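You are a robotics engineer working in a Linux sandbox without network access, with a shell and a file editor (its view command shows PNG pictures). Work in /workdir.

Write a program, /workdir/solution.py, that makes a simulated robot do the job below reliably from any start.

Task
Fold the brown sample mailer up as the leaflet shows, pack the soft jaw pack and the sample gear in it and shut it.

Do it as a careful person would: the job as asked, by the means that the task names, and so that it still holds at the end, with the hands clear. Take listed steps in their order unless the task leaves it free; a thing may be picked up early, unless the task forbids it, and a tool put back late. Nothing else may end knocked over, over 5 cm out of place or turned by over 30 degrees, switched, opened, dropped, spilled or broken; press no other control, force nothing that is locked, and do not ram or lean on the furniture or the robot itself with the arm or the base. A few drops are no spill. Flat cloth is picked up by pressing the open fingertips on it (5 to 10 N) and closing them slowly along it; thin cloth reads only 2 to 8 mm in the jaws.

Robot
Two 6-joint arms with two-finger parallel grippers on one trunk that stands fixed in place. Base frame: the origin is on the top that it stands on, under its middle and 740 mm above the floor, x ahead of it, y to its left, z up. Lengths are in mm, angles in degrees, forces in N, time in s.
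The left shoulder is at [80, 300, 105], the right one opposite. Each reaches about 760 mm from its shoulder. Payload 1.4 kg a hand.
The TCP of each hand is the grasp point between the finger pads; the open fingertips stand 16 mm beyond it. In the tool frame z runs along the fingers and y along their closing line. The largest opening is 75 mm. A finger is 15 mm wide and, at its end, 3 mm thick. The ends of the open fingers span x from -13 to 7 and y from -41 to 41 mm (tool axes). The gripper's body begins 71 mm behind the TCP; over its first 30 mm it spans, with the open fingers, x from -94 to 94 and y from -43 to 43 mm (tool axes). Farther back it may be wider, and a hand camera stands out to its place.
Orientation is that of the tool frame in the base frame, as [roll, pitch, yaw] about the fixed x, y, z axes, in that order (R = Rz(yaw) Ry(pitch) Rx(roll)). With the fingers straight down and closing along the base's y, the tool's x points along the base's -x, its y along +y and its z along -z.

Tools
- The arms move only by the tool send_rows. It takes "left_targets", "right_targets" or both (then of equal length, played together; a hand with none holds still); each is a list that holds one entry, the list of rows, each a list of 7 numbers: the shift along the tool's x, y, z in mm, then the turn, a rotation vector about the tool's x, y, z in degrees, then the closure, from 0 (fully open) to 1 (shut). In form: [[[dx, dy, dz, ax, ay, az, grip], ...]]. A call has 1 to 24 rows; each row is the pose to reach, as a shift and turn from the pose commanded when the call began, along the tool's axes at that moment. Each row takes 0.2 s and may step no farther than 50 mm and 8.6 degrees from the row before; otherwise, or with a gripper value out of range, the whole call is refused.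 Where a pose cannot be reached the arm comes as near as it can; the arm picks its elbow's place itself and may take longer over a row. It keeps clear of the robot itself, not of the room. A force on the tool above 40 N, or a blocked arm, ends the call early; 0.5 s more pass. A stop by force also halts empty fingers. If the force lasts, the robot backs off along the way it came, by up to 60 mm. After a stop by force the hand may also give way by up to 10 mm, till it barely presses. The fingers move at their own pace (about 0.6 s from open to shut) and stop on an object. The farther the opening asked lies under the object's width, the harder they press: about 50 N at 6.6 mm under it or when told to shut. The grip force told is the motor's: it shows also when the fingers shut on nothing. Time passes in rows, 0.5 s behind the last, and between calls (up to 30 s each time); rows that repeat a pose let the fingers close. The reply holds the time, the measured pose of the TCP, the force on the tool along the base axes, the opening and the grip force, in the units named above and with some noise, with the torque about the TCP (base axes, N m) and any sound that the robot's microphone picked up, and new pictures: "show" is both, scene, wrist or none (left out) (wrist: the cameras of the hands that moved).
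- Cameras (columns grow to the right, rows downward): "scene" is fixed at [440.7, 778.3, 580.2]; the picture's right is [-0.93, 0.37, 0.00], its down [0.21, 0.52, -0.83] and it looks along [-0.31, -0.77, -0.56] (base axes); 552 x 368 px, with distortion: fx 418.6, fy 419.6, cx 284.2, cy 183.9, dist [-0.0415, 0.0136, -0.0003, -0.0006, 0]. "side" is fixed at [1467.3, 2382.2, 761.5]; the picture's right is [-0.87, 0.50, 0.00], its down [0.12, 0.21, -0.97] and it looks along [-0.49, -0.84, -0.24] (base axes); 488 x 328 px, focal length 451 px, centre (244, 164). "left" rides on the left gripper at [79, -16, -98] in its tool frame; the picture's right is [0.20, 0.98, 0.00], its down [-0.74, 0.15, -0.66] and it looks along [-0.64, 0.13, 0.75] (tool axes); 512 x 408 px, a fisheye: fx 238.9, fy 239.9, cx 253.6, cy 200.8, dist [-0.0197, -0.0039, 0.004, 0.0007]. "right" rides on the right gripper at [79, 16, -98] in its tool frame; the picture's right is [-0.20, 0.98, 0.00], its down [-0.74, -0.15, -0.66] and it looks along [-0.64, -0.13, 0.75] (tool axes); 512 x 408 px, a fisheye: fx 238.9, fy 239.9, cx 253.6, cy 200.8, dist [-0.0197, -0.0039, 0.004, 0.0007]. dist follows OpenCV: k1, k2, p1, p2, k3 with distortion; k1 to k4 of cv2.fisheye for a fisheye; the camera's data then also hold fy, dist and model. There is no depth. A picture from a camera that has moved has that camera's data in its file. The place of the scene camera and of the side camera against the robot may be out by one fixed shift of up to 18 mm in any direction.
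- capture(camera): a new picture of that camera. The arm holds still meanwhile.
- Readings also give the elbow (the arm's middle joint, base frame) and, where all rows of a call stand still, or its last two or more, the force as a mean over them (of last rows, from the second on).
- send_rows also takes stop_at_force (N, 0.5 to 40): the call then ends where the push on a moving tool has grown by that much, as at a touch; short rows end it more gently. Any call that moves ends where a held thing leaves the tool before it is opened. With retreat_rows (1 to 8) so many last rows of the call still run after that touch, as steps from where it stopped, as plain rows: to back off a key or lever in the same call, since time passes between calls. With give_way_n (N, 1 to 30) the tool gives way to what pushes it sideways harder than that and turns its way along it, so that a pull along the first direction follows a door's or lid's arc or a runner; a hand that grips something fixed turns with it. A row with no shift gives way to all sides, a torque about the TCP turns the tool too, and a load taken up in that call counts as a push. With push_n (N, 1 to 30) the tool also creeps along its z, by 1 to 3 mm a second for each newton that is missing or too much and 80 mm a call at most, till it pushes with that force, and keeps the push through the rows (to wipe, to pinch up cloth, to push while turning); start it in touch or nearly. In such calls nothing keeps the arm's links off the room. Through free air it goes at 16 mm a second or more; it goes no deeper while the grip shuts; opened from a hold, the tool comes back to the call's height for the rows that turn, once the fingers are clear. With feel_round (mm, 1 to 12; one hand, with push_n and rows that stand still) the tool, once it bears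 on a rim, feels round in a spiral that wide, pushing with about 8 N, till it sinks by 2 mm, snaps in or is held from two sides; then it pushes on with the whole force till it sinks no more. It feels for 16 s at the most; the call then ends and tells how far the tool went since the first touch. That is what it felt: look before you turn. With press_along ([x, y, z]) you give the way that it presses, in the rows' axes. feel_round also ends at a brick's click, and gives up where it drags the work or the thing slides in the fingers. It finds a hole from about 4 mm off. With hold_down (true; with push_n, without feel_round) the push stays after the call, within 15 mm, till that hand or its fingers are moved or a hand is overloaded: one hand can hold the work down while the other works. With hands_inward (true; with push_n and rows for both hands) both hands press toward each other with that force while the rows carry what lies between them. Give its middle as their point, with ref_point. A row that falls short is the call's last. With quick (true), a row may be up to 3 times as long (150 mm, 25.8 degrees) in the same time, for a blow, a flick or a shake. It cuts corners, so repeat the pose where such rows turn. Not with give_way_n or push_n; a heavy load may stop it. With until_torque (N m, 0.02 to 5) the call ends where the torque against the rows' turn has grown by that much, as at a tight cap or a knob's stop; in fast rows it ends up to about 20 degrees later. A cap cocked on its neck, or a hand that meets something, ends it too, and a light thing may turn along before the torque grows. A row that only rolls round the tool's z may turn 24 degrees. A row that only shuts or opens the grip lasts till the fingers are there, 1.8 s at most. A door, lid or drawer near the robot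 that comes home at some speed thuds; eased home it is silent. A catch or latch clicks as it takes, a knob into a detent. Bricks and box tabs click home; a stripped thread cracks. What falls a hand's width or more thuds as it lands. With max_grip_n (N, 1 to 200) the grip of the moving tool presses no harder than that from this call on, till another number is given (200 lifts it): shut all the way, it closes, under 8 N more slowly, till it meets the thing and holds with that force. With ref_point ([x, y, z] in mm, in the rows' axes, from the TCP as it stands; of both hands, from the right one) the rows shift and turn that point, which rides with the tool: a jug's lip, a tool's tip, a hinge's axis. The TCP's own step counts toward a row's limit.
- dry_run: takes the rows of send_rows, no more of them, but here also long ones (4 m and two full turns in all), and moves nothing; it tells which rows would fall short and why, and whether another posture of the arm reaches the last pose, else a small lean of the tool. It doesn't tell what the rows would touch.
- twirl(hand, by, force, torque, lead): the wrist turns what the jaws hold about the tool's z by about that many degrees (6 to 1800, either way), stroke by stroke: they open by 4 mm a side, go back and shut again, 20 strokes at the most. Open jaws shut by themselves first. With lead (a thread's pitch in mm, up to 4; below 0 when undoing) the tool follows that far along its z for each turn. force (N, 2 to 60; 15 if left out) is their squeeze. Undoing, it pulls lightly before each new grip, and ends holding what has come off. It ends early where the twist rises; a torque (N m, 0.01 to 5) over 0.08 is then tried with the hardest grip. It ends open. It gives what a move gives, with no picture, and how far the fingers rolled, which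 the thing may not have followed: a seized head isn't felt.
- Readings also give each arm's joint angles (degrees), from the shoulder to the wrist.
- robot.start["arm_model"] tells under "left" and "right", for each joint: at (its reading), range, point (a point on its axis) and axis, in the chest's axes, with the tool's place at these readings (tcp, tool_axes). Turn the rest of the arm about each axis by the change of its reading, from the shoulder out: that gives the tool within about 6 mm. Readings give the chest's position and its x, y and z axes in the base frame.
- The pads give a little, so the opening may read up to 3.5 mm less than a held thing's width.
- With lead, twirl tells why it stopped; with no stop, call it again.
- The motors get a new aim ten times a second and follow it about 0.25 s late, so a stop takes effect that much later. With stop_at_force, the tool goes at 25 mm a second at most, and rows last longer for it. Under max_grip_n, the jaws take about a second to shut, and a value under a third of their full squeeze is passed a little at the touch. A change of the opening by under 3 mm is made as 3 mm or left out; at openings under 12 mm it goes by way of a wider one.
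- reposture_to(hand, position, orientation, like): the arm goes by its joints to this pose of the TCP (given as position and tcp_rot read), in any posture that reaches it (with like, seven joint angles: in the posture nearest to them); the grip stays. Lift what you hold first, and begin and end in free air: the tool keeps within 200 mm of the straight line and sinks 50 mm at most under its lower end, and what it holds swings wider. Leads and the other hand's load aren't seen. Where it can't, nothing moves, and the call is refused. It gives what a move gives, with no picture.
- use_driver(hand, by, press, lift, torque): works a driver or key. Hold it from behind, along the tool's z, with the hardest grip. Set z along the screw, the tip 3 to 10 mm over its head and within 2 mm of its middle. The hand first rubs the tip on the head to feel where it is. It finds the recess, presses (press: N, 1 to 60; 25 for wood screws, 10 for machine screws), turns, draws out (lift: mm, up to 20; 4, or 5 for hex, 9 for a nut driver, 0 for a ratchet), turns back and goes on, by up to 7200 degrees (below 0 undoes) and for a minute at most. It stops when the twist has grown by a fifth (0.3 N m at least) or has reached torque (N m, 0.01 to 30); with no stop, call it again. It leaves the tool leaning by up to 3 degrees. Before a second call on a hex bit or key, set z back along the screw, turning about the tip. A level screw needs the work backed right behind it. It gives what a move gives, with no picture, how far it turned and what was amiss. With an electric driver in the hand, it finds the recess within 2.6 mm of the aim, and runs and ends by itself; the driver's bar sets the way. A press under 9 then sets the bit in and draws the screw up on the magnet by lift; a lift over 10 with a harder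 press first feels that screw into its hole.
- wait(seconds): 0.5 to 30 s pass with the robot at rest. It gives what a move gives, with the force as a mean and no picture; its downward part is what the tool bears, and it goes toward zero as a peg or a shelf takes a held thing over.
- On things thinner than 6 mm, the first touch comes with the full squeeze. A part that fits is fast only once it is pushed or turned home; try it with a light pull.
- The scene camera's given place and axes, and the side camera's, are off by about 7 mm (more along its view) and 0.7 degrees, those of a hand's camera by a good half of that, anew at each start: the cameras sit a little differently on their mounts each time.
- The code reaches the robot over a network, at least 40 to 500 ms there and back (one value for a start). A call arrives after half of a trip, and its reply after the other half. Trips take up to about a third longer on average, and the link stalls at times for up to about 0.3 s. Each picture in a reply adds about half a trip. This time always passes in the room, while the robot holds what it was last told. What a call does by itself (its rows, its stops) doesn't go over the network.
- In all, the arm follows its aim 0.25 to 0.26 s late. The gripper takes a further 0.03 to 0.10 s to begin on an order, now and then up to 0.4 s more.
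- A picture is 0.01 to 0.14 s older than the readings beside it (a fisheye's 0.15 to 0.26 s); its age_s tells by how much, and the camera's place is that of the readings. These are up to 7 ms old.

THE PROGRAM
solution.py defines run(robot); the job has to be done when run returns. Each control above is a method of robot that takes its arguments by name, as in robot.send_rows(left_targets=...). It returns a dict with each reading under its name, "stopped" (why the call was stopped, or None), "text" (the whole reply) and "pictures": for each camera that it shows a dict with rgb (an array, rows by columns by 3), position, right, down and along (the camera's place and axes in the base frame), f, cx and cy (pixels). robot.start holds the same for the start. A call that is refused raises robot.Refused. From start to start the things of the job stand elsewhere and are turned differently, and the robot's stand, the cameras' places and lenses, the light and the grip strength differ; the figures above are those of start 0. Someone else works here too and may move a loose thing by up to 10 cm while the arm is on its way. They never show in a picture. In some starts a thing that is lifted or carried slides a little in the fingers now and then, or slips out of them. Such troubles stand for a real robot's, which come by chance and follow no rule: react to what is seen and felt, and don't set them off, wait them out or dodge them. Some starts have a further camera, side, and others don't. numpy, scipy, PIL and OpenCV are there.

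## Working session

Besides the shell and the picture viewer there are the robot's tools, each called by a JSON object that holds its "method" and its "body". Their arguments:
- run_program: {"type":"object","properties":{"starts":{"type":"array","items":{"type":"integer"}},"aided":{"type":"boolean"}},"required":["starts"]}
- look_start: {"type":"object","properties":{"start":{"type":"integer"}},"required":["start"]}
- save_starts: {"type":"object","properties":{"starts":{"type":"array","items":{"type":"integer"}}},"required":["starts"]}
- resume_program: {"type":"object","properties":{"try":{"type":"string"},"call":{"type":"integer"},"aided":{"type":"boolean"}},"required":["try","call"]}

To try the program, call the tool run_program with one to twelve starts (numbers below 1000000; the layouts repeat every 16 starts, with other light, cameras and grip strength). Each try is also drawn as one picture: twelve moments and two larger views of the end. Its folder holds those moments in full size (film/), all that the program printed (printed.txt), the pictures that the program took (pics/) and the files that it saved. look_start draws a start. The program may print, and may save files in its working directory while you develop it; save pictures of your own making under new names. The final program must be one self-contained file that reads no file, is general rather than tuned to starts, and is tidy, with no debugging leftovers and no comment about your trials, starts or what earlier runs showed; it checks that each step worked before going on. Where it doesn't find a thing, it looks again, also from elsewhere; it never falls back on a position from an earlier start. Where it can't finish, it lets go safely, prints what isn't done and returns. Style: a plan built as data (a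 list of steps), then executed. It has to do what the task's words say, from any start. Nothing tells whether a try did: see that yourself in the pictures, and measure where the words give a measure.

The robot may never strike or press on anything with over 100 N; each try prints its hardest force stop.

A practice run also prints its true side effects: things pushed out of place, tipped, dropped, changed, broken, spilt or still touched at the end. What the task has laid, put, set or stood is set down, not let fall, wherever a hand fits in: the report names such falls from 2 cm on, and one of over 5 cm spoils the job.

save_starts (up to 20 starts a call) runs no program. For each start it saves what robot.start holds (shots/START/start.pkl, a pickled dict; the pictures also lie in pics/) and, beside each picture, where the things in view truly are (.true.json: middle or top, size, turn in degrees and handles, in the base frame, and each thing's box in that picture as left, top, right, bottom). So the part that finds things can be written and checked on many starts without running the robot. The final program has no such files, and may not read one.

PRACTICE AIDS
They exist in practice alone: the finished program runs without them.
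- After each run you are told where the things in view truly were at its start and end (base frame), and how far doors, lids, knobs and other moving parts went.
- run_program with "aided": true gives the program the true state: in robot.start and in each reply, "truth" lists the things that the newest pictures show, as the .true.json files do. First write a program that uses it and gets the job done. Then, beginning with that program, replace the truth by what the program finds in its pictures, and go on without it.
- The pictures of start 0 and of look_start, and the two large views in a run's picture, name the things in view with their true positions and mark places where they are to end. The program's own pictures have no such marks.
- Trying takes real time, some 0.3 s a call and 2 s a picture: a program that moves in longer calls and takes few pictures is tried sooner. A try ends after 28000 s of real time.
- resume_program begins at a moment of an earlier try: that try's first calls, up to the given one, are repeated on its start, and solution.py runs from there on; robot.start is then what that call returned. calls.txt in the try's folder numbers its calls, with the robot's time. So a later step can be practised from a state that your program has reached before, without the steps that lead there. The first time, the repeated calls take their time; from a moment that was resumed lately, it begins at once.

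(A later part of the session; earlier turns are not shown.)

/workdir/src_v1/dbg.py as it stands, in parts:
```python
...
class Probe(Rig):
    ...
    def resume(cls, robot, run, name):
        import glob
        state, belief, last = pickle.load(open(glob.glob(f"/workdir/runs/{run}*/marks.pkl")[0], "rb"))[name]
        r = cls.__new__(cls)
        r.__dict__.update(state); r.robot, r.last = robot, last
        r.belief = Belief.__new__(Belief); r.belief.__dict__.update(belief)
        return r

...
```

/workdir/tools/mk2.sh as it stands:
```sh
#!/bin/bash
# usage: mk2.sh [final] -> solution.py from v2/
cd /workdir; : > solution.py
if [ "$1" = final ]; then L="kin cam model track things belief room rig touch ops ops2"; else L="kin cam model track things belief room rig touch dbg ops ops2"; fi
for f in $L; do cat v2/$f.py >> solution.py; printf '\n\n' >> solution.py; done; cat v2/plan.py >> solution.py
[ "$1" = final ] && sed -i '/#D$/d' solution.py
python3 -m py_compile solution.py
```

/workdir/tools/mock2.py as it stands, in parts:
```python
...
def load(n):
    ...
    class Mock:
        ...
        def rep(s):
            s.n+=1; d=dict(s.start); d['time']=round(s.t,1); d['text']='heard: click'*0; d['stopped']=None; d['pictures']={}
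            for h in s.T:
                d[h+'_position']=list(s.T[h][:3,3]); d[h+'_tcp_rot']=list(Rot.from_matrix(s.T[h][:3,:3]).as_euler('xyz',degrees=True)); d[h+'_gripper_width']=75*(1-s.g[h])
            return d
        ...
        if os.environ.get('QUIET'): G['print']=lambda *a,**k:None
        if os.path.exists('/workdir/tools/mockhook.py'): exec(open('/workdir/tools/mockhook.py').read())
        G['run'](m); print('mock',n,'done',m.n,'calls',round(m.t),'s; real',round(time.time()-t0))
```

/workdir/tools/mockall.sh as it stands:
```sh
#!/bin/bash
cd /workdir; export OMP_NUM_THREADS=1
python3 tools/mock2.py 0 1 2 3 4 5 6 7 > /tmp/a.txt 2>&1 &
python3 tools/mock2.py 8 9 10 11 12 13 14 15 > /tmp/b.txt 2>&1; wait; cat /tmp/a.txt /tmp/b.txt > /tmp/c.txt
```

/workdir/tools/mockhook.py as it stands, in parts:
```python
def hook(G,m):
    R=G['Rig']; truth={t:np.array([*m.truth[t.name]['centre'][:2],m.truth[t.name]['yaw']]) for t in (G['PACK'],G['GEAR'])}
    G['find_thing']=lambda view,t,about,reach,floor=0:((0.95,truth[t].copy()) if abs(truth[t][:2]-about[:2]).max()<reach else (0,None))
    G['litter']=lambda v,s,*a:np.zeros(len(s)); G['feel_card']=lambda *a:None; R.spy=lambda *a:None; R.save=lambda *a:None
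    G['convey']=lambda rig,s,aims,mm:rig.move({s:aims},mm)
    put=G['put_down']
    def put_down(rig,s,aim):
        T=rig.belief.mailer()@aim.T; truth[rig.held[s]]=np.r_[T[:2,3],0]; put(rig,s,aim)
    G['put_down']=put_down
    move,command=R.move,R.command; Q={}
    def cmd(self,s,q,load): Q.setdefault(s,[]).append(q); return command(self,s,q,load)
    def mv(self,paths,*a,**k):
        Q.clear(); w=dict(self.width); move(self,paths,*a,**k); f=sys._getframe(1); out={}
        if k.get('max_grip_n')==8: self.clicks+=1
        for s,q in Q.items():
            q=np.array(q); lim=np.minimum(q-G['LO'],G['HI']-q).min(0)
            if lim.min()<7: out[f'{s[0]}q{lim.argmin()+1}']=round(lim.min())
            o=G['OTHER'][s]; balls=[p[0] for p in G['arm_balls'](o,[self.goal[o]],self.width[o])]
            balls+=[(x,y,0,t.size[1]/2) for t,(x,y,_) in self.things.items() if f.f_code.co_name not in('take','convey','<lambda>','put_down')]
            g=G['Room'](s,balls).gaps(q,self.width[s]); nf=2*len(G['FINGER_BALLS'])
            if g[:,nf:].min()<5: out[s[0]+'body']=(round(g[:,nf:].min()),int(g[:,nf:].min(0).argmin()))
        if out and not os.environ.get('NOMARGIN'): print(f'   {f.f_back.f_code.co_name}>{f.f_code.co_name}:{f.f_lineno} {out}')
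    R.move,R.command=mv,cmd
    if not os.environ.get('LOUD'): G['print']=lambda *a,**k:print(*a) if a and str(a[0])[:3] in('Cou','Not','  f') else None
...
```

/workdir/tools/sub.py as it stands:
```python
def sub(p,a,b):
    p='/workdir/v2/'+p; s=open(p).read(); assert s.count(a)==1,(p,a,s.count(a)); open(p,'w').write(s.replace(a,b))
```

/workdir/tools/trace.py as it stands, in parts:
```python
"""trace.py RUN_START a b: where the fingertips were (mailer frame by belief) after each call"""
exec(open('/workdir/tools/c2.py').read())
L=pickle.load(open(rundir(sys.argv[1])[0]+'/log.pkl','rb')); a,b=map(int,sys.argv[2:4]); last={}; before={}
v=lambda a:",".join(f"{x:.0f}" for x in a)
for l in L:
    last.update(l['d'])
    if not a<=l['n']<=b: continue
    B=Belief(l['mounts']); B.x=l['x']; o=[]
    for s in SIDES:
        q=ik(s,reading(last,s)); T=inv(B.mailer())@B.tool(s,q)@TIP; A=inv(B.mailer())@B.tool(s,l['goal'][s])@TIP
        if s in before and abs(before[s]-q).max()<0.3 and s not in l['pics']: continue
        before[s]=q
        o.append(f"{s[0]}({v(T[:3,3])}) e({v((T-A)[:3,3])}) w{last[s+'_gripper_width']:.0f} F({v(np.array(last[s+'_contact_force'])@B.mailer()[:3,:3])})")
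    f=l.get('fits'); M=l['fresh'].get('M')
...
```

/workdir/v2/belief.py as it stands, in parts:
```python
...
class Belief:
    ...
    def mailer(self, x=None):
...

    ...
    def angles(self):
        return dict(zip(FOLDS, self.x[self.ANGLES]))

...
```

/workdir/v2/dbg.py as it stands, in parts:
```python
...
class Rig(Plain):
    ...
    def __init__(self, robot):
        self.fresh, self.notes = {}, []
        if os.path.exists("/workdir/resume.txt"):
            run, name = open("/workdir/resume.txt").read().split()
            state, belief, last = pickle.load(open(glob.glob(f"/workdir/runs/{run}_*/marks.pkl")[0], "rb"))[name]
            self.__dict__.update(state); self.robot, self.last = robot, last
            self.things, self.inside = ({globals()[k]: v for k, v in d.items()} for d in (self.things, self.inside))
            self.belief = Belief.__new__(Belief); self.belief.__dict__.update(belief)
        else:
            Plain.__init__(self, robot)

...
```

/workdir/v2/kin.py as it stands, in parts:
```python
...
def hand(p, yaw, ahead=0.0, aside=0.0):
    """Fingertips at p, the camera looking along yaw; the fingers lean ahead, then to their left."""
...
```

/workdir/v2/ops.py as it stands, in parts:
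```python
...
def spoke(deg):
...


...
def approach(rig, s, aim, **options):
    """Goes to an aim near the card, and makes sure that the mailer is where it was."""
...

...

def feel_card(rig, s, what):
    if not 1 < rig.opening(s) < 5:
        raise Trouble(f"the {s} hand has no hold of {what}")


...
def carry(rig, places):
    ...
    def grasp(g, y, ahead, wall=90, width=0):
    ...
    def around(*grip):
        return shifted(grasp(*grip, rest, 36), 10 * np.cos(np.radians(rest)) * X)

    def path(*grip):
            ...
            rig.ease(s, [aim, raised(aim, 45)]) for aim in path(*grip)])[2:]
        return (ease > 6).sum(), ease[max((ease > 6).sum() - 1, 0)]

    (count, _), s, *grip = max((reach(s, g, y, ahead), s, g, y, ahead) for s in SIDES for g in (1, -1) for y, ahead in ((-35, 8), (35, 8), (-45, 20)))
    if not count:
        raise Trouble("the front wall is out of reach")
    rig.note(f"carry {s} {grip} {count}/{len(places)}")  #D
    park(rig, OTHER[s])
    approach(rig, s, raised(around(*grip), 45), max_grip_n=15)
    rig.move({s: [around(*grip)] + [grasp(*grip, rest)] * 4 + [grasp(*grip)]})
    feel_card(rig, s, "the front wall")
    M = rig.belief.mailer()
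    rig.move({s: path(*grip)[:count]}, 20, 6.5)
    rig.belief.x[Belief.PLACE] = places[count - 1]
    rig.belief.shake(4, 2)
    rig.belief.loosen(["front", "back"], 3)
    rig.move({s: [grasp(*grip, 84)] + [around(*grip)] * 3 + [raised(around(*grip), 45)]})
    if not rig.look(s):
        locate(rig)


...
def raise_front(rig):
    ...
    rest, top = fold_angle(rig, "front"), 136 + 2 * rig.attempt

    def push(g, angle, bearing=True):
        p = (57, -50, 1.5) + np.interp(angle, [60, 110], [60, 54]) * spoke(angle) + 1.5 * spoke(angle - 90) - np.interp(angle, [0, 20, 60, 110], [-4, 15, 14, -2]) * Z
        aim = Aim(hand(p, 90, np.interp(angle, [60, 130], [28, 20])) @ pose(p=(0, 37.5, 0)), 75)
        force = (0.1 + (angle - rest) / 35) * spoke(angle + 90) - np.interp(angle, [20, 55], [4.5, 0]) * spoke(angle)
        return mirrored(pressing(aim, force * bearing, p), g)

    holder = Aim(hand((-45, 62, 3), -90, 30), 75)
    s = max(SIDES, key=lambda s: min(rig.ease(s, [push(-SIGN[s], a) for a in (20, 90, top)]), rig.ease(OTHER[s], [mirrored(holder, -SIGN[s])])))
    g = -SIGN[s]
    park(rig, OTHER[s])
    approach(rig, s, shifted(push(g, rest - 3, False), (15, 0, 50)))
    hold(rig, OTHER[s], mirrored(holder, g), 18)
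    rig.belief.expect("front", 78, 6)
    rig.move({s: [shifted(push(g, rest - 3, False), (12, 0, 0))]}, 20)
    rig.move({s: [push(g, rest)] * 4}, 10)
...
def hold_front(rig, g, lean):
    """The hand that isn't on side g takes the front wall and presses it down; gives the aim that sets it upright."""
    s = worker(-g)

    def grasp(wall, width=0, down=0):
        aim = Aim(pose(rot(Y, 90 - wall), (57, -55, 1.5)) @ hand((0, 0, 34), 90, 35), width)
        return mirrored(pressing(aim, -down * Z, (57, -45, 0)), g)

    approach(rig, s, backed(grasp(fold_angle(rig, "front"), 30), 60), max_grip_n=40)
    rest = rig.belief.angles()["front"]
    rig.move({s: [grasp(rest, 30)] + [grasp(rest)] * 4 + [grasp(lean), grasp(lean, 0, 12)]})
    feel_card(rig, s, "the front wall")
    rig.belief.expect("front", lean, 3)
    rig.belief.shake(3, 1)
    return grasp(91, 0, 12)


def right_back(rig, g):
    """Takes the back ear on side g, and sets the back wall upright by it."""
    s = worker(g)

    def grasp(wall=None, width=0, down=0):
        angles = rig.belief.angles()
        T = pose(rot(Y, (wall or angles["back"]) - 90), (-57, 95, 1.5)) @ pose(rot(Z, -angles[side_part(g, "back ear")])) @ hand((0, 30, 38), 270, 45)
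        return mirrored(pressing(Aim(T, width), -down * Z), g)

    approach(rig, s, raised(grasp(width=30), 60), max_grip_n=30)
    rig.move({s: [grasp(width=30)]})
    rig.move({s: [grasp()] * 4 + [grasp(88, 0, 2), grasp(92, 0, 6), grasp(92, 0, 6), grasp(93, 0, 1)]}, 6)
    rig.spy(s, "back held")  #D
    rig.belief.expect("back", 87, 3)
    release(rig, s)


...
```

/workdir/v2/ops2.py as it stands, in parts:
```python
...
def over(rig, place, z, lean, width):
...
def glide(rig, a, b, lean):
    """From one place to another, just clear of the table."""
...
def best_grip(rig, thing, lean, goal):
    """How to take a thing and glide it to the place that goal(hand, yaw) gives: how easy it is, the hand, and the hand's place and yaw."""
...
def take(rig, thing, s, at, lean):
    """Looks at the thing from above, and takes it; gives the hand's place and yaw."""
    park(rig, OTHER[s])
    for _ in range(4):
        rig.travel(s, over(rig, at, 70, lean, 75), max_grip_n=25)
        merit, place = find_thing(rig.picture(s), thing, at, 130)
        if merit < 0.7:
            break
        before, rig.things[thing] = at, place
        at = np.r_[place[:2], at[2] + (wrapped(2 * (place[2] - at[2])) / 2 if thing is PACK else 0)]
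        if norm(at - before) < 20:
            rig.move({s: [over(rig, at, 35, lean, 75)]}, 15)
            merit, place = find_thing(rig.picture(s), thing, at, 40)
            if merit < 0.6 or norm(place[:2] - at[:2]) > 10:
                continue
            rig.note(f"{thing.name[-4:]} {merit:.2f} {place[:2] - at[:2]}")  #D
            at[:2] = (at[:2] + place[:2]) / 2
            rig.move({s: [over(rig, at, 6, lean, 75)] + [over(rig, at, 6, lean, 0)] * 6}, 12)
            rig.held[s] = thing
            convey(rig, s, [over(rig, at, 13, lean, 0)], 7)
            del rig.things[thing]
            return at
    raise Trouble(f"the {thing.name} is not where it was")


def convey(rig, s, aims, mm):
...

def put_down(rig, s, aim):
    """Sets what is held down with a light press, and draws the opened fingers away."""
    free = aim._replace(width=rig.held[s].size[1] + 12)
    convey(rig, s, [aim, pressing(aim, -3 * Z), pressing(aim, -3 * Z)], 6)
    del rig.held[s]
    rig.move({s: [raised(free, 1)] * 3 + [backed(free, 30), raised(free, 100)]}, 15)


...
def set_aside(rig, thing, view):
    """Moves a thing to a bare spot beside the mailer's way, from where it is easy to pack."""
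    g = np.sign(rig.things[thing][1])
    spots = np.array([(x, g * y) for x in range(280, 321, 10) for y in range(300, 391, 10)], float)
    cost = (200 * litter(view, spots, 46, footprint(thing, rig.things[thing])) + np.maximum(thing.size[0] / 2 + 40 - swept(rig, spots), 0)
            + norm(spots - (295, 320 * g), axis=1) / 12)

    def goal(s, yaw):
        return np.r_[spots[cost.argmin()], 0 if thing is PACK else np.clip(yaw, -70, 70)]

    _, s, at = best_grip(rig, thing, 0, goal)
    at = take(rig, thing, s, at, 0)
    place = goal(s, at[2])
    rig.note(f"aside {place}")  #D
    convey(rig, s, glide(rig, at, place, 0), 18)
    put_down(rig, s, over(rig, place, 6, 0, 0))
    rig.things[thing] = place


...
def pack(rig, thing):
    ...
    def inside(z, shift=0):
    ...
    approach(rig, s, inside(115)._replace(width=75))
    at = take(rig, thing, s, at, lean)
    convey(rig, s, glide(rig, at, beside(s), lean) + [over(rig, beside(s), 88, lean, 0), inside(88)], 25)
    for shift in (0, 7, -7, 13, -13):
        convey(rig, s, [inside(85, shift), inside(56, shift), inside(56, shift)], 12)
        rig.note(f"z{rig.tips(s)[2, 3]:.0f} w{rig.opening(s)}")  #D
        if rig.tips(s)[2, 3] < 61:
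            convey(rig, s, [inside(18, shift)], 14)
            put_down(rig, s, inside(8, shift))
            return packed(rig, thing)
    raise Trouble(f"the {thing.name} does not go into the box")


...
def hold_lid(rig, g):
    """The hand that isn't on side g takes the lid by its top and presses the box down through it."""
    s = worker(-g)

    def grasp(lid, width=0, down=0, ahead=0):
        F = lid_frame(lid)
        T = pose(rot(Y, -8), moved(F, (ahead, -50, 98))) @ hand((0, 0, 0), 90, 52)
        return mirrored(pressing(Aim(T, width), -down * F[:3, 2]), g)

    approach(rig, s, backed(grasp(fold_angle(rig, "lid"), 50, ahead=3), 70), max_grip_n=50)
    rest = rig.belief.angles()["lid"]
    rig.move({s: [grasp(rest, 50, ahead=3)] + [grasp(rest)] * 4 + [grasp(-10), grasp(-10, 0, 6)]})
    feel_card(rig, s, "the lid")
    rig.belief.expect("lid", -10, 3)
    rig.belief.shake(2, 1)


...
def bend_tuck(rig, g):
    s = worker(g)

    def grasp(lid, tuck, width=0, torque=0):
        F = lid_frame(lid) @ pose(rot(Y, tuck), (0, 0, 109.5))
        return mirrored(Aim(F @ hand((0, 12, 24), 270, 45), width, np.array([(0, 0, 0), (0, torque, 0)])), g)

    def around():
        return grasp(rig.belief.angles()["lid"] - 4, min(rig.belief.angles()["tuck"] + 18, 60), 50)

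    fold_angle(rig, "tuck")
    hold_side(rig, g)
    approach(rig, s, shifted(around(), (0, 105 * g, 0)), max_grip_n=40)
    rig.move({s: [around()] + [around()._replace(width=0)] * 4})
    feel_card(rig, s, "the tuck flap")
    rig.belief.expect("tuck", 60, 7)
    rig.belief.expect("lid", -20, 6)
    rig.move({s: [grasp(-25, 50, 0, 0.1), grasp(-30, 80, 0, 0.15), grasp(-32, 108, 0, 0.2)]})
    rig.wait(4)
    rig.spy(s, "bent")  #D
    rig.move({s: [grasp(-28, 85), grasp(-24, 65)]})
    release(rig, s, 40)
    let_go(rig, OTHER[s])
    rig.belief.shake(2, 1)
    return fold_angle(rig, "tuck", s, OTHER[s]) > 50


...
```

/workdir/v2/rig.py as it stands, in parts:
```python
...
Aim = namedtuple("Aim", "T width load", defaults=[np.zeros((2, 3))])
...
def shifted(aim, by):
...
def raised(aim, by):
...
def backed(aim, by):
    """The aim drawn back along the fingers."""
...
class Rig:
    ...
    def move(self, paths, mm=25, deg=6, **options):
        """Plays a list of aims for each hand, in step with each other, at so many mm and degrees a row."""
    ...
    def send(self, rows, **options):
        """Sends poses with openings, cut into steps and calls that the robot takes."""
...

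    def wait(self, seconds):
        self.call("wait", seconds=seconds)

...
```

```bash
cd /workdir && awk '/^mock/{n++} /set_aside|take>/{print n, $0}' /tmp/c.txt; grep -E "^[12]@.*aside" /tmp/c.txt | cut -c1-100; awk '/^mock/{n++} /raise_front:/{print n, $0}' /tmp/c.txt
```

```text
1    set_aside>take:1451 {'lbody': (2, 22)}
1    set_aside>take:1457 {'lbody': (-12, 22)}
1    take><lambda>:5 {'lbody': (-11, 22)}
1    set_aside><lambda>:5 {'lbody': (-9, 22)}
12    route set_aside>take:1444 right 0.0s n=43 gap 89/1/1
12    set_aside><lambda>:5 {'rbody': (1, 4)}
2@42 gear 0.95 [0. 0.] aside [ 290. -320.   70.]
1@40 pack 0.95 [0. 0.] aside [280. 390.   0.]
2@54 gear 0.95 [0. 0.] aside [ 290. -320.   -9.]
2@42 gear 0.95 [0. 0.] aside [ 290. -320.   -4.]
1@39 pack 0.95 [0. 0.] aside [290. 350.   0.]
1@39 pack 0.95 [0. 0.] aside [290. 350.   0.]
2@53 gear 0.95 [0. 0.] aside [ 290. -320.    0.]
1@39 pack 0.95 [0. 0.] aside [290. 350.   0.]
2@53 gear 0.95 [0. 0.] aside [ 290. -320.   -3.]
1@39 pack 0.95 [0. 0.] aside [290. 350.   0.]
2@53 gear 0.95 [0. 0.] aside [ 290. -320.    3.]
1@39 pack 0.95 [0. 0.] aside [290. 350.   0.]
2@53 gear 0.95 [0. 0.] aside [ 290. -320.    4.]
2@42 gear 0.95 [0. 0.] aside [ 290. -320.   -6.]
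2@42 gear 0.95 [0. 0.] aside [ 290. -320.   70.]
2@42 gear 0.95 [0. 0.] aside [ 290. -320.  -24.]
1@39 pack 0.95 [0. 0.] aside [290. 350.   0.]
1@39 pack 0.95 [0. 0.] aside [290. 360.   0.]
2@53 gear 0.95 [0. 0.] aside [ 290. -320.  -28.]
2@42 gear 0.95 [0. 0.] aside [ 290. -320.   70.]
1@39 pack 0.95 [0. 0.] aside [290. 350.   0.]
2@53 gear 0.95 [0. 0.] aside [ 290. -320.    3.]
2@42 gear 0.95 [0. 0.] aside [ 290. -320.   -3.]
    carry_out>raise_front:1235 {'lbody': (-1, 27)}
    carry_out>raise_front:1238 {'lbody': (-1, 27)}
3    carry_out>raise_front:1235 {'rbody': (-3, 27)}
3    carry_out>raise_front:1238 {'rbody': (-3, 27)}
4    carry_out>raise_front:1235 {'lbody': (3, 27)}
4    carry_out>raise_front:1238 {'lbody': (3, 27)}
```

```bash
cd /workdir && python3 - <<'E'
exec(open('tools/sub.py').read())
sub('ops.py',"holder = Aim(hand((-45, 62, 3), -90, 30), 75)","holder = Aim(hand((-45, 62, 3), -90, 34), 75)")
sub('ops2.py','''    _, s, at = best_grip(rig, thing, 0, goal)
    at = take(rig, thing, s, at, 0)
''','''    lean = 0 if best_grip(rig, thing, 0, goal)[0] > 7 else -15
    _, s, at = best_grip(rig, thing, lean, goal)
    at = take(rig, thing, s, at, lean)
''')
sub('ops2.py','''    convey(rig, s, glide(rig, at, place, 0), 18)
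    put_down(rig, s, over(rig, place, 6, 0, 0))''','''    convey(rig, s, glide(rig, at, place, lean), 18)
    put_down(rig, s, over(rig, place, 6, lean, 0))''')
E
cat > tools/mocksum.sh <<'E'
#!/bin/bash
cd /workdir; tools/mk2.sh; LOUD=1 tools/mockall.sh; grep -E "^(Cou|Not|Trace|[A-Za-z]*Error)" /tmp/c.txt | cut -c1-150 | uniq | head -30; grep -c "folded, packed" /tmp/c.txt
grep -E "^   [a-z_<>]+:" /tmp/c.txt | sort | awk '{k=$1; if(!(k in c))e[k]=$0; c[k]++} END{for(k in c)print c[k],e[k]}' | sort -k2
E
chmod +x tools/mocksum.sh; tools/mocksum.sh; echo "059 4" > resume.txt; echo 5 > stop.txt; ls -d runs/059*
```

```text
16
32    approach>travel:793 {'lq4': 6}
16    bring>carry:1145 {'lq6': 7}
16    bring>carry:1149 {'lq6': 6}
23    carry_out>roll_side:1375 {'lbody': (-1, 10)}
16    carry_out>roll_side:1376 {'lbody': (1, 10)}
20    go_watch>travel:793 {'lq4': 3}
16    lift_tuck>pinch_up:1184 {'lq4': 6}
2    put_down>put_down:1476 {'lq4': 1}
runs/059_start1
runs/059_start4
```

```bash
cd /workdir && python3 - <<'E'
exec(open('tools/sub.py').read())
sub('dbg.py','runs/{run}_*/marks.pkl','runs/{run}*/marks.pkl')
sub('ops2.py','def put_down(rig, s, aim):','def put_down(rig, s, aim, up=50):')
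sub('ops2.py','[backed(free, 30), raised(free, 100)]','[backed(free, 30), raised(free, up)]')
sub('ops2.py','put_down(rig, s, inside(8, shift))','put_down(rig, s, inside(8, shift), 100)')
E
tools/mk2.sh; echo "059_start4 4" > resume.txt; rm stop.txt
```

```text
(no output)
```

{"method": "resume_program", "body": {"try": "059_start4", "call": 63, "aided": true}}

```text
start 4: the program ran to its end; ended at 224 s after 31 calls; force stops 0; side effects: none; picture: runs/060_start4/film.png
truly, at the start (base frame, mm): brown sample mailer middle [217.0, 94.0, 2.0], turned 108.0 degrees; soft jaw pack middle [228.0, 372.0, 10.0], turned 27.0 degrees; brown sample mailer inside top [213.0, 93.0, 3.0], turned 108.0 degrees; sample gear middle [283.0, -300.0, 9.0], turned 20.0 degrees; thumb nut middle [315.0, -388.0, 7.0], turned 90.0 degrees; brown sample mailer right front ear middle [260.0, 235.0, 2.0], turned to -0.0 degrees (shut 90.0, open 0.0); thumb nut middle [250.0, -388.0, 7.0], turned 90.0 degrees; brown sample mailer front wall middle [299.0, 122.0, 2.0], turned to 0.0 degrees (shut 90.0, open 0.0); saddle clamp middle [255.0, -468.0, 8.0], turned 97.0 degrees; brown sample mailer right outer wall middle [176.0, 216.0, 2.0], turned to 0.0 degrees (shut 90.0, open 0.0); brown sample mailer right wall top middle [166.0, 248.0, 2.0], turned to -0.0 degrees (shut 90.0, open 0.0); ribbed hand grip middle [165.0, -379.0, 24.0], turned 90.0 degrees; brown sample mailer left inner wall middle [279.0, -92.0, 2.0], turned to 0.0 degrees (shut 90.0, open 0.0); brown sample mailer right inner wall middle [155.0, 280.0, 2.0], turned to 0.0 degrees (shut 90.0, open 0.0); knob holder middle [165.0, -378.0, 4.0], turned 90.0 degrees; brown sample mailer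 left wall top middle [269.0, -60.0, 2.0], turned to 0.0 degrees (shut 90.0, open 0.0)
truly, at the end (base frame, mm): brown sample mailer middle [216.0, 95.0, 2.0], turned 109.0 degrees; soft jaw pack middle [312.0, 348.0, 10.0], turned 0.0 degrees; brown sample mailer inside top [212.0, 94.0, 3.0], turned 109.0 degrees; sample gear middle [288.0, -321.0, 9.0], turned 21.0 degrees; brown sample mailer left back ear middle [174.0, -46.0, 2.0], turned to 0.0 degrees (shut 90.0, open 0.0); brown sample mailer left outer wall middle [258.0, -27.0, 2.0], turned to 0.1 degrees (shut 90.0, open 0.0); brown sample mailer right front ear middle [257.0, 236.0, 10.0], turned to 0.0 degrees (shut 90.0, open 0.0); brown sample mailer left wall top middle [269.0, -59.0, 2.0], turned to -0.0 degrees (shut 90.0, open 0.0); brown sample mailer front wall middle [297.0, 123.0, 11.0], turned to 17.7 degrees (shut 90.0, open 0.0); brown sample mailer back wall middle [133.0, 67.0, 2.0], turned to -0.0 degrees (shut 90.0, open 0.0); brown sample mailer right outer wall middle [174.0, 217.0, 2.0], turned to 0.1 degrees (shut 90.0, open 0.0); brown sample mailer left inner wall middle [279.0, -91.0, 2.0], turned to -0.0 degrees (shut 90.0, open 0.0); brown sample mailer left front ear middle [334.0, 9.0, 10.0], turned to 0.0 degrees (shut 90.0, open 0.0); brown sample mailer left lid wing middle [88.0, -65.0, 2.0], turned to 0.0 degrees (shut 90.0, open 0.0); brown sample mailer right wall top middle [163.0, 249.0, 2.0], turned to -0.0 degrees (shut 90.0, open 0.0); brown sample mailer right inner wall middle [152.0, 281.0, 2.0], turned to -0.0 degrees (shut 90.0, open 0.0)
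truly, parts that move: brown sample mailer right front ear turns from 90 (shut) to 0 (open) degrees: -0 at the start, -0 to -0 on the way, 0 at the end; brown sample mailer front wall turns from 90 (shut) to 0 (open) degrees: 0 at the start, 0 to 38.3 on the way, 17.7 at the end; brown sample mailer right outer wall turns from 90 (shut) to 0 (open) degrees: 0 at the start, 0 to 0.2 on the way, 0.1 at the end; brown sample mailer right wall top turns from 90 (shut) to 0 (open) degrees: -0 at the start, -0 to -0 on the way, -0 at the end; brown sample mailer left inner wall turns from 90 (shut) to 0 (open) degrees: 0 at the start, 0 to 0 on the way, -0 at the end; brown sample mailer right inner wall turns from 90 (shut) to 0 (open) degrees: 0 at the start, 0 to 0 on the way, -0 at the end; brown sample mailer left wall top turns from 90 (shut) to 0 (open) degrees: 0 at the start, 0 to 0 on the way, -0 at the end; brown sample mailer right back ear turns from 90 (shut) to 0 (open) degrees: 0 at the start, 0 to 0 on the way, 0 at the end
  failed 77 front=18 
   70 butt l(74,53,5) e(-3,3,-1) w75.0 front=20 
   72 50 l(67,52,33) e(8,2,0) w75.0 front=36
  failed 92 front=18 
   85 butt l(74,53,5) e(-3,3,-1) w75.0 front=21 
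   87 50 l(67,51,34) e(8,1,2) w75.0 front=37
Not done: stand the front wall up; lift the tuck flap; stand the back wall up; lift the edge of the first side; lift the edge of the second side; fold in the ears of the second side; fold in the ears of the first side; roll in the first side; roll in the second side; pack the soft jaw pack; pack the sample gear; fold in the first wing; fold in the second wing; bend the tuck flap; shut the lid.
real 164s cpu 4s
```

```bash
cd /workdir && python3 - <<'E'
exec(open('tools/sub.py').read())
sub('ops.py',"np.interp(angle, [20, 55], [4.5, 0]) * spoke(angle)","np.interp(angle, [40, 90], [4.5, 0]) * X")
E
tools/mk2.sh
```

```text
(no output)
```

{"method": "resume_program", "body": {"try": "059_start4", "call": 63, "aided": true}}

```text
start 4: the program ran to its end; ended at 241 s after 40 calls; force stops 0; side effects: none; picture: runs/061_start4/film.png
truly, at the start (base frame, mm): brown sample mailer middle [217.0, 94.0, 2.0], turned 108.0 degrees; soft jaw pack middle [228.0, 372.0, 10.0], turned 27.0 degrees; brown sample mailer inside top [213.0, 93.0, 3.0], turned 108.0 degrees; sample gear middle [283.0, -300.0, 9.0], turned 20.0 degrees; thumb nut middle [315.0, -388.0, 7.0], turned 90.0 degrees; brown sample mailer right front ear middle [260.0, 235.0, 2.0], turned to -0.0 degrees (shut 90.0, open 0.0); thumb nut middle [250.0, -388.0, 7.0], turned 90.0 degrees; brown sample mailer front wall middle [299.0, 122.0, 2.0], turned to 0.0 degrees (shut 90.0, open 0.0); saddle clamp middle [255.0, -468.0, 8.0], turned 97.0 degrees; brown sample mailer right outer wall middle [176.0, 216.0, 2.0], turned to 0.0 degrees (shut 90.0, open 0.0); brown sample mailer right wall top middle [166.0, 248.0, 2.0],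 turned to -0.0 degrees (shut 90.0, open 0.0); ribbed hand grip middle [165.0, -379.0, 24.0], turned 90.0 degrees; brown sample mailer left inner wall middle [279.0, -92.0, 2.0], turned to 0.0 degrees (shut 90.0, open 0.0); brown sample mailer right inner wall middle [155.0, 280.0, 2.0], turned to 0.0 degrees (shut 90.0, open 0.0); knob holder middle [165.0, -378.0, 4.0], turned 90.0 degrees; brown sample mailer left wall top middle [269.0, -60.0, 2.0], turned to 0.0 degrees (shut 90.0, open 0.0)
truly, at the end (base frame, mm): brown sample mailer middle [221.0, 95.0, 2.0], turned 111.0 degrees; soft jaw pack middle [312.0, 348.0, 10.0], turned 0.0 degrees; brown sample mailer inside top [217.0, 93.0, 3.0], turned 111.0 degrees; sample gear middle [288.0, -321.0, 9.0], turned 21.0 degrees; brown sample mailer front wall middle [279.0, 117.0, 31.0], turned to 78.3 degrees (shut 90.0, open 0.0); brown sample mailer right front ear middle [236.0, 229.0, 30.0], turned to -0.3 degrees (shut 90.0, open 0.0); brown sample mailer right outer wall middle [174.0, 215.0, 2.0], turned to 0.2 degrees (shut 90.0, open 0.0); thumb nut middle [315.0, -388.0, 7.0], turned 90.0 degrees; thumb nut middle [250.0, -388.0, 7.0], turned 90.0 degrees; brown sample mailer right wall top middle [162.0, 247.0, 2.0], turned to -0.0 degrees (shut 90.0, open 0.0); brown sample mailer left front ear middle [322.0, 5.0, 30.0], turned to -0.3 degrees (shut 90.0, open 0.0); brown sample mailer back wall middle [140.0, 63.0, 2.0], turned to 0.0 degrees (shut 90.0, open 0.0); ribbed hand grip middle [165.0, -379.0, 24.0], turned 90.0 degrees; brown sample mailer right back ear middle [98.0, 176.0, 2.0], turned to 0.2 degrees (shut 90.0, open 0.0); brown sample mailer right inner wall middle [150.0, 278.0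, 2.0], turned to -0.0 degrees (shut 90.0, open 0.0); knob holder middle [165.0, -378.0, 4.0], turned 90.0 degrees
truly, parts that move: brown sample mailer right front ear turns from 90 (shut) to 0 (open) degrees: -0 at the start, -0.3 to -0 on the way, -0.3 at the end; brown sample mailer front wall turns from 90 (shut) to 0 (open) degrees: 0 at the start, 0 to 134.4 on the way, 78.3 at the end; brown sample mailer right outer wall turns from 90 (shut) to 0 (open) degrees: 0 at the start, 0 to 0.2 on the way, 0.2 at the end; brown sample mailer right wall top turns from 90 (shut) to 0 (open) degrees: -0 at the start, -0 to -0 on the way, -0 at the end; brown sample mailer left inner wall turns from 90 (shut) to 0 (open) degrees: 0 at the start, 0 to 0 on the way, -0 at the end; brown sample mailer right inner wall turns from 90 (shut) to 0 (open) degrees: 0 at the start, 0 to 0 on the way, -0 at the end; brown sample mailer left wall top turns from 90 (shut) to 0 (open) degrees: 0 at the start, 0 to 0 on the way, -0 at the end; brown sample mailer left front ear turns from 90 (shut) to 0 (open) degrees: 0 at the start, -0.3 to 0 on the way, -0.3 at the end
4@77 front=78 
   70 butt l(74,52,6) e(-3,2,1) w75.0 front=21 
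   72 50 l(57,53,32) e(-3,3,-0) w75.0 front=50
Could not lift the tuck flap yet: the left hand has no hold of the front wall.
  81 carry left [-1, -35, 8] 21/21
Could not lift the tuck flap yet: the left hand has no hold of the front wall.
  88 carry left [-1, -35, 8] 21/21
Could not lift the tuck flap yet: the left hand has no hold of the front wall.
  95 carry left [-1, -35, 8] 21/21
Could not lift the tuck flap yet: the left hand has no hold of the front wall.
  102 carry left [-1, -35, 8] 21/21
Not done: lift the tuck flap; stand the back wall up; lift the edge of the first side; lift the edge of the second side; fold in the ears of the second side; fold in the ears of the first side; roll in the first side; roll in the second side; pack the soft jaw pack; pack the sample gear; fold in the first wing; fold in the second wing; bend the tuck flap; shut the lid.
real 99s cpu 5s
```

```bash
cd /workdir && python3 tools/trace.py 61_4 76 90; python3 - <<'E'
import pickle
L=pickle.load(open('/workdir/runs/061_start4/log.pkl','rb'))
print([(l['n'],l['d'].get('left_gripper_width'),l['d'].get('left_grasp_force')) for l in L if l['n'] in (80,81,87,88)])
E
```

```text
76 send l(48,50,96) e(1,-0,2) w75 F(1,-1,-0) r(-47,-61,74) e(-2,1,1) w74 F(-1,0,-1)  
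77 capt r(-47,-61,74) e(-2,1,1) w74 F(-1,0,-1) fit 0.79/339 M(221,94,18) true(216,94,19)
78 send r(-53,-397,120) e(-2,-0,-0) w74 F(0,1,1)  
79 send l(65,35,82) e(1,-0,-0) w45 F(-1,1,-1)  
80 capt l(65,35,82) e(1,-0,-0) w45 F(-1,1,-1) fit 0.88/348 M(222,93,19) true(216,94,19)
81 send l(59,34,37) e(2,-1,-1) w15 F(3,-1,-0)  
82 send l(59,42,88) e(1,1,1) w35 F(-1,-1,-0)  
83 send l(139,170,120) e(-2,1,-0) w75 F(-0,-1,0)  
84 capt l(139,170,120) e(-2,1,-0) w75 F(-0,-1,0) M(221,94,19) true(220,94,19)
85 capt r(-54,-399,120) e(-2,0,-1) w74 F(0,0,0) fit 0.79/341 fit 0.91/251 M(221,94,19) true(220,94,19)
86 send l(65,33,82) e(0,-2,1) w36 F(0,2,-1)  
87 capt l(65,33,82) e(0,-2,1) w36 F(0,2,-1) fit 0.90/346 M(225,94,19) true(220,94,19)
88 send l(57,35,37) e(0,0,-0) w8 F(1,-1,-1)  
89 send l(57,42,88) e(0,0,2) w28 F(-0,0,-1)  
90 send l(138,170,120) e(-1,1,0) w75 F(-0,-1,-0)  
[(80, None, None), (81, 15.1, 0.2), (87, None, None), (88, 8.2, 0.4)]
```

```bash
cd /workdir && python3 - <<'E'
exec(open('tools/sub.py').read())
sub('rig.py','''    def wait(self, seconds):''','''    def shut(self, s):
        """Shuts the fingers where they are, and waits until they press."""
        self.send({s: [(self.sent[s], 0)]})
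        for _ in range(4):
            if self.last[s + "_grasp_force"] < 8:
                self.wait(0.5)

    def wait(self, seconds):''')
sub('ops.py','''def feel_card(rig, s, what):
    if not''','''def grip_card(rig, s, around, what):
    """Brings the open fingers round a flap, and shuts them on it."""
    rig.move({s: [around]})
    rig.shut(s)
    if not''')
sub('ops.py','''    approach(rig, s, raised(around(*grip), 45), max_grip_n=15)
    rig.move({s: [around(*grip)] + [grasp(*grip, rest)] * 4 + [grasp(*grip)]})
    feel_card(rig, s, "the front wall")
    M = rig.belief.mailer()
    rig.move({s: path(*grip)[:count]}, 20, 6.5)''','''    approach(rig, s, raised(around(*grip), 45), max_grip_n=30)
    grip_card(rig, s, around(*grip), "the front wall")
    M = rig.belief.mailer()
    rig.move({s: [grasp(*grip)] + path(*grip)[:count]}, 20, 6.5)''')
sub('ops.py','''        return shifted(grasp(*grip, rest, 36), 10 * np.cos(np.radians(rest)) * X)''','''        return grasp(*grip, rest, 40)''')
sub('ops.py','''    rest = rig.belief.angles()["front"]
    rig.move({s: [grasp(rest, 30)] + [grasp(rest)] * 4 + [grasp(lean), grasp(lean, 0, 12)]})
    feel_card(rig, s, "the front wall")
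''','''    grip_card(rig, s, grasp(rig.belief.angles()["front"], 30), "the front wall")
    rig.move({s: [grasp(lean), grasp(lean, 0, 12)]})
''')
sub('ops.py','''    rig.move({s: [grasp(width=30)]})
    rig.move({s: [grasp()] * 4 + [grasp(88, 0, 2),''','''    grip_card(rig, s, grasp(width=30), "the back ear")
    rig.move({s: [grasp(88, 0, 2),''')
sub('ops2.py','''    rest = rig.belief.angles()["lid"]
    rig.move({s: [grasp(rest, 50, ahead=3)] + [grasp(rest)] * 4 + [grasp(-10), grasp(-10, 0, 6)]})
    feel_card(rig, s, "the lid")
''','''    grip_card(rig, s, grasp(rig.belief.angles()["lid"], 50, ahead=3), "the lid")
    rig.move({s: [grasp(-10), grasp(-10, 0, 6)]})
''')
sub('ops2.py','''    rig.move({s: [around()] + [around()._replace(width=0)] * 4})
    feel_card(rig, s, "the tuck flap")
''','''    grip_card(rig, s, around(), "the tuck flap")
''')
sub('ops2.py','''            rig.move({s: [over(rig, at, 6, lean, 75)] + [over(rig, at, 6, lean, 0)] * 6}, 12)
''','''            rig.move({s: [over(rig, at, 6, lean, 75)]}, 12)
            rig.shut(s)
''')
p='tools/mockhook.py'; s=open(p).read()
s=s.replace("G['feel_card']=lambda *a:None;","G['grip_card']=lambda rig,s,a,w:(rig.move({s:[a]}),rig.shut(s));")
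open(p,'w').write(s)
p='tools/mock2.py'; s=open(p).read()
s=s.replace("d[h+'_gripper_width']=75*(1-s.g[h])","d[h+'_gripper_width']=75*(1-s.g[h]); d[h+'_grasp_force']=20")
open(p,'w').write(s)
E
rm resume.txt; tools/mocksum.sh
```

```text
Traceback (most recent call last):
TypeError: hook.<locals>.put_down() takes 3 positional arguments but 4 were given
Traceback (most recent call last):
TypeError: hook.<locals>.put_down() takes 3 positional arguments but 4 were given
0
2    bring>carry:1154 {'lq6': 7}
2    bring>carry:1158 {'lq6': 6}
2    carry_out>roll_side:1383 {'rbody': (-4, 3)}
2    carry_out>roll_side:1384 {'rbody': (-7, 3)}
2    go_watch>travel:793 {'rq4': 6}
2    lift_tuck>pinch_up:1193 {'lq4': 6}
```

{"method": "run_program", "body": {"starts": [4,1], "aided": true}}

```text
start 4: the program ran to its end; ended at 503 s after 186 calls; force stops 0; side effects: none; picture: runs/062_start4/film.png
truly, at the start (base frame, mm): brown sample mailer middle [217.0, 94.0, 2.0], turned 108.0 degrees; soft jaw pack middle [228.0, 372.0, 10.0], turned 27.0 degrees; brown sample mailer inside top [213.0, 93.0, 3.0], turned 108.0 degrees; sample gear middle [283.0, -300.0, 9.0], turned 20.0 degrees; thumb nut middle [315.0, -388.0, 7.0], turned 90.0 degrees; brown sample mailer right front ear middle [260.0, 235.0, 2.0], turned to -0.0 degrees (shut 90.0, open 0.0); thumb nut middle [250.0, -388.0, 7.0], turned 90.0 degrees; brown sample mailer front wall middle [299.0, 122.0, 2.0], turned to 0.0 degrees (shut 90.0, open 0.0); saddle clamp middle [255.0, -468.0, 8.0], turned 97.0 degrees; brown sample mailer right outer wall middle [176.0, 216.0, 2.0], turned to 0.0 degrees (shut 90.0, open 0.0); brown sample mailer right wall top middle [166.0, 248.0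, 2.0], turned to -0.0 degrees (shut 90.0, open 0.0); ribbed hand grip middle [165.0, -379.0, 24.0], turned 90.0 degrees; brown sample mailer left inner wall middle [279.0, -92.0, 2.0], turned to 0.0 degrees (shut 90.0, open 0.0); brown sample mailer right inner wall middle [155.0, 280.0, 2.0], turned to 0.0 degrees (shut 90.0, open 0.0); knob holder middle [165.0, -378.0, 4.0], turned 90.0 degrees; brown sample mailer left wall top middle [269.0, -60.0, 2.0], turned to 0.0 degrees (shut 90.0, open 0.0)
truly, at the end (base frame, mm): brown sample mailer middle [283.0, 17.0, 2.0], turned -93.0 degrees; soft jaw pack middle [311.0, 349.0, 10.0], turned 0.0 degrees; brown sample mailer inside top [287.0, 17.0, 3.0], turned -93.0 degrees; sample gear middle [286.0, -321.0, 9.0], turned 23.0 degrees; brown sample mailer right front ear middle [214.0, -99.0, 30.0], turned to -0.0 degrees (shut 90.0, open 0.0); brown sample mailer right wall top middle [274.0, -146.0, 2.0], turned to -0.3 degrees (shut 90.0, open 0.0); brown sample mailer right inner wall middle [272.0, -179.0, 2.0], turned to 0.3 degrees (shut 90.0, open 0.0); brown sample mailer right outer wall middle [276.0, -112.0, 2.0], turned to 0.0 degrees (shut 90.0, open 0.0); brown sample mailer left inner wall middle [295.0, 212.0, 7.0], turned to 10.9 degrees (shut 90.0, open 0.0); brown sample mailer right lid wing middle [373.0, -98.0, 108.0], turned to 0.6 degrees (shut 90.0, open 0.0); brown sample mailer right back ear middle [352.0, -102.0, 28.0], turned to -37.7 degrees (shut 90.0, open 0.0); brown sample mailer left wall top middle [293.0, 179.0, 2.0], turned to -1.1 degrees (shut 90.0, open 0.0); brown sample mailer front wall middle [220.0, 20.0, 31.0], turned to 77.5 degrees (shut 90.0, open 0.0); brown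 sample mailer left front ear middle [227.0, 140.0, 30.0], turned to -0.0 degrees (shut 90.0, open 0.0); brown sample mailer left outer wall middle [291.0, 146.0, 2.0], turned to 0.1 degrees (shut 90.0, open 0.0); brown sample mailer left lid wing middle [386.0, 120.0, 107.0], turned to -1.1 degrees (shut 90.0, open 0.0)
truly, parts that move: brown sample mailer right front ear turns from 90 (shut) to 0 (open) degrees: -0 at the start, -0 to -0 on the way, -0 at the end; brown sample mailer front wall turns from 90 (shut) to 0 (open) degrees: 0 at the start, 0 to 133.4 on the way, 77.5 at the end; brown sample mailer right outer wall turns from 90 (shut) to 0 (open) degrees: 0 at the start, -0.2 to 0.5 on the way, 0 at the end; brown sample mailer right wall top turns from 90 (shut) to 0 (open) degrees: -0 at the start, -0.7 to -0 on the way, -0.3 at the end; brown sample mailer left inner wall turns from 90 (shut) to 0 (open) degrees: 0 at the start, 0 to 30.7 on the way, 10.9 at the end; brown sample mailer right inner wall turns from 90 (shut) to 0 (open) degrees: 0 at the start, 0 to 0.8 on the way, 0.3 at the end; brown sample mailer left wall top turns from 90 (shut) to 0 (open) degrees: 0 at the start, -1.2 to 1.6 on the way, -1.1 at the end; brown sample mailer right back ear turns from 90 (shut) to 0 (open) degrees: 0 at the start, -70.8 to 0.6 on the way, -37.7 at the end
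0@26 
1@40 pack 0.96 [0. 0.] aside [310. 350.   0.]
2@57 gear 0.94 [0. 1.] aside [ 290. -320.    2.]
3@67 front=17 left -35.0 -1 w56.2 w55.9
4@81 front=78 
   74 butt l(74,52,6) e(-3,2,1) w75.0 front=21 
   76 50 l(56,52,32) e(-3,2,0) w75.0 front=51
5@99 tuck=14 carry left [-1, -35, 8] 21/21 w50.2 w50.2
6@116 front=72[79] back=159[91] lid=-53[-25] tuck=13[5?] lbe=-71[-40] rbe=-66[-36] rw=-4[0] 
   110 squashed r(1,-56,22) e(15,-1,-4) w0.0 front=72 back=159 lid=-53 lbe=-71 rbe=-66 rw=-4
7@142 front=78 back=83 lid=-27 tuck=13 lbe=-38 ri=11 rbe=-36 rw=-1 carry left [-1, 35, 8] 13/21 carry right [-1, -35, 8] 5/5 w55.0 w54.3
  failed 152 Merr[ -1.2 -14.4   2. ] tilt0 w46.5 w41.2 152r:0.55/163
  failed 164 li=0[6] 154r:0.47/161 w44.9 w41.1
  failed 175 Merr[ 1.3 -8.4  0.1] tilt0 166r:0.50/158 w51.3 w42.3
  failed 185 li=0 177r:0.50/155 w49.4 w41.7
Not done: lift the edge of the second side; fold in the ears of the second side; fold in the ears of the first side; roll in the first side; roll in the second side; pack the soft jaw pack; pack the sample gear; fold in the first wing; fold in the second wing; bend the tuck flap; shut the lid.
real 456s cpu 23s

start 1: the program ran to its end; ended at 685 s after 302 calls; force stops 0; side effects: none; picture: runs/062_start1/film.png
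truly, at the start (base frame, mm): brown sample mailer middle [240.0, 112.0, 2.0], turned 54.0 degrees; soft jaw pack middle [177.0, 381.0, 10.0], turned 63.0 degrees; brown sample mailer inside top [237.0, 115.0, 3.0], turned 54.0 degrees; sample gear middle [137.0, -140.0, 9.0], turned 31.0 degrees; chuck piston middle [220.0, 675.0, 19.0], turned 90.0 degrees; knurled work stop middle [210.0, 585.0, 7.0], turned 90.0 degrees; chuck cover middle [85.0, 620.0, 12.0], turned 110.0 degrees; thumb nut middle [315.0, -388.0, 7.0], turned 90.0 degrees; thumb nut middle [250.0, -388.0, 7.0], turned 90.0 degrees; saddle clamp middle [255.0, -468.0, 8.0], turned 97.0 degrees; ribbed hand grip middle [165.0, -379.0, 24.0], turned 90.0 degrees; knob holder middle [165.0, -378.0, 4.0], turned 90.0 degrees; saddle clamp middle [255.0, -543.0, 8.0], turned 85.0 degrees; half shell middle [165.0, -468.0, 8.0], turned 84.0 degrees; brown sample mailer left front ear middle [240.0, -35.0, 2.0], turned to -0.0 degrees (shut 90.0, open 0.0); brown sample mailer right lid wing middle [163.0, 302.0, 2.0], turned to 0.0 degrees (shut 90.0, open 0.0)
truly, at the end (base frame, mm): brown sample mailer middle [297.0, 1.0, 2.0], turned -85.0 degrees; soft jaw pack middle [286.0, 392.0, 10.0], turned -1.0 degrees; brown sample mailer inside top [301.0, 1.0, 3.0], turned -85.0 degrees; sample gear middle [283.0, -351.0, 9.0], turned 32.0 degrees; brown sample mailer right front ear middle [262.0, -101.0, 37.0], turned to 81.0 degrees (shut 90.0, open 0.0); brown sample mailer right back ear middle [341.0, -95.0, 34.0], turned to 78.7 degrees (shut 90.0, open 0.0); brown sample mailer right outer wall middle [308.0, -127.0, 2.0], turned to 0.2 degrees (shut 90.0, open 0.0); brown sample mailer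 right lid wing middle [396.0, -100.0, 112.0], turned to 0.3 degrees (shut 90.0, open 0.0); brown sample mailer right wall top middle [311.0, -161.0, 2.0], turned to -0.9 degrees (shut 90.0, open 0.0); brown sample mailer right inner wall middle [314.0, -194.0, 8.0], turned to 12.1 degrees (shut 90.0, open 0.0); brown sample mailer front wall middle [230.0, -4.0, 30.0], turned to 69.9 degrees (shut 90.0, open 0.0); brown sample mailer left wall top middle [285.0, 138.0, 53.0], turned to 28.7 degrees (shut 90.0, open 0.0); brown sample mailer lid middle [386.0, 9.0, 111.0], turned to -19.1 degrees (shut 90.0, open 0.0); brown sample mailer left inner wall middle [288.0, 112.0, 71.0], turned to 70.7 degrees (shut 90.0, open 0.0); brown sample mailer left lid wing middle [378.0, 118.0, 111.0], turned to -1.0 degrees (shut 90.0, open 0.0); brown sample mailer back wall middle [357.0, 6.0, 32.0], turned to 82.2 degrees (shut 90.0, open 0.0)
truly, parts that move: brown sample mailer left front ear turns from 90 (shut) to 0 (open) degrees: -0 at the start, -0 to 142.7 on the way, 82.3 at the end; brown sample mailer right lid wing turns from 90 (shut) to 0 (open) degrees: 0 at the start, 0 to 0.4 on the way, 0.3 at the end; brown sample mailer right outer wall turns from 90 (shut) to 0 (open) degrees: -0 at the start, -0.2 to 1 on the way, 0.2 at the end; brown sample mailer right back ear turns from 90 (shut) to 0 (open) degrees: 0 at the start, -47 to 137.5 on the way, 78.7 at the end; brown sample mailer right wall top turns from 90 (shut) to 0 (open) degrees: 0 at the start, -1.1 to 1.9 on the way, -0.9 at the end; brown sample mailer right inner wall turns from 90 (shut) to 0 (open) degrees: 0 at the start, 0 to 30.6 on the way, 12.1 at the end; brown sample mailer right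 front ear turns from 90 (shut) to 0 (open) degrees: -0 at the start, -0 to 141.1 on the way, 81 at the end; brown sample mailer back wall turns from 90 (shut) to 0 (open) degrees: -0 at the start, -0 to 151.9 on the way, 82.2 at the end
0@26 
1@65 pack 0.94 [1. 0.] aside [280. 390.   0.]
2@80 gear 0.94 [-1.  0.] aside [ 280. -350.  -20.]
3@90 front=17 left -70.0 -1 w51.1 w50.8
4@104 front=70 
   97 butt l(73,51,8) e(-4,1,2) w75.0 front=22 
   99 50 l(57,52,30) e(-3,2,-3) w75.0 front=45
5@123 tuck=13 carry left [-1, -35, 8] 31/31 w50.3 w49.7
6@140 back=152[87] lid=-42[-21] lbe=-47[-24] rbe=-47[-25] rw=-5[0] 
   134 squashed r(-7,-55,23) e(8,0,-3) w0.0 back=152 lid=-42 lbe=-47 rbe=-47 rw=-5
  failed 166 back=79 lid=-19 lbe=-23 rbe=-23 rw=-1 carry left [-1, 35, 8] 13/21 carry right [-1, -35, 8] 9/9 w50.6 w41.6
7@175 ri=12 w53.7 w53.6
8@185 li=12 w54.9 w54.9
9@206 front=61 lfe=81[76] lbe=79
10@226 rfe=82[78] rbe=80
  failed 267 front=91[83] ro=90[50?] rt=69[50?] ri=111[50?] rbe=90[80] 
   238 back held l(-24,-101,35) e(2,-1,-3) w2.3 front=83 back=92 
   246 roll5 l(28,-105,71) e(1,-1,-1) w60.7 front=90 back=82 ro=90 rt=8 ri=22 rfe=90 rbe=90 
   248 roll9 l(18,-89,29) e(-0,6,3) w20.4 rt=76 ri=91 
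   251 pushed l(17,-96,21) e(3,-1,1) w9.1 rt=71 ri=109 
   254 pushed l(19,-96,19) e(5,-1,1) w9.1  
   257 pushed l(18,-96,16) e(4,-1,0) w9.1  
   260 pushed l(19,-96,14) e(5,-1,0) w9.1  
   263 pushed l(20,-96,13) e(6,-1,-1) w9.1 
  failed 301 lfe=81 269r:0.46/363 270l:0.51/175 275l:0.58/279 
   279 roll5 l(28,-105,69) e(1,-1,-2) w58.5 back=78 ro=63 rt=38 ri=65 rfe=88 rbe=82 
   281 roll9 l(23,-75,49) e(5,20,23) w49.0 back=83 ro=91 rt=17 ri=97 rfe=107 rbe=116 
   284 pushed l(17,-80,44) e(3,15,24) w38.9 rt=13 ri=108 rfe=111 rbe=108 285!stopped in row 2 (left hand): the held thing left the tool; the comman 
   288 pushed l(18,-95,23) e(4,-0,5) w8.8 rt=60 ri=119 rfe=90 rbe=90 
   291 pushed l(19,-96,23) e(5,-1,7) w9.0  
   294 pushed l(18,-96,20) e(4,-1,6) w9.0  
   297 pushed l(19,-97,18) e(5,-2,4) w8.8 
Not done: roll in the first side; roll in the second side; pack the soft jaw pack; pack the sample gear; fold in the first wing; fold in the second wing; bend the tuck flap; shut the lid.
real 716s cpu 29s
```

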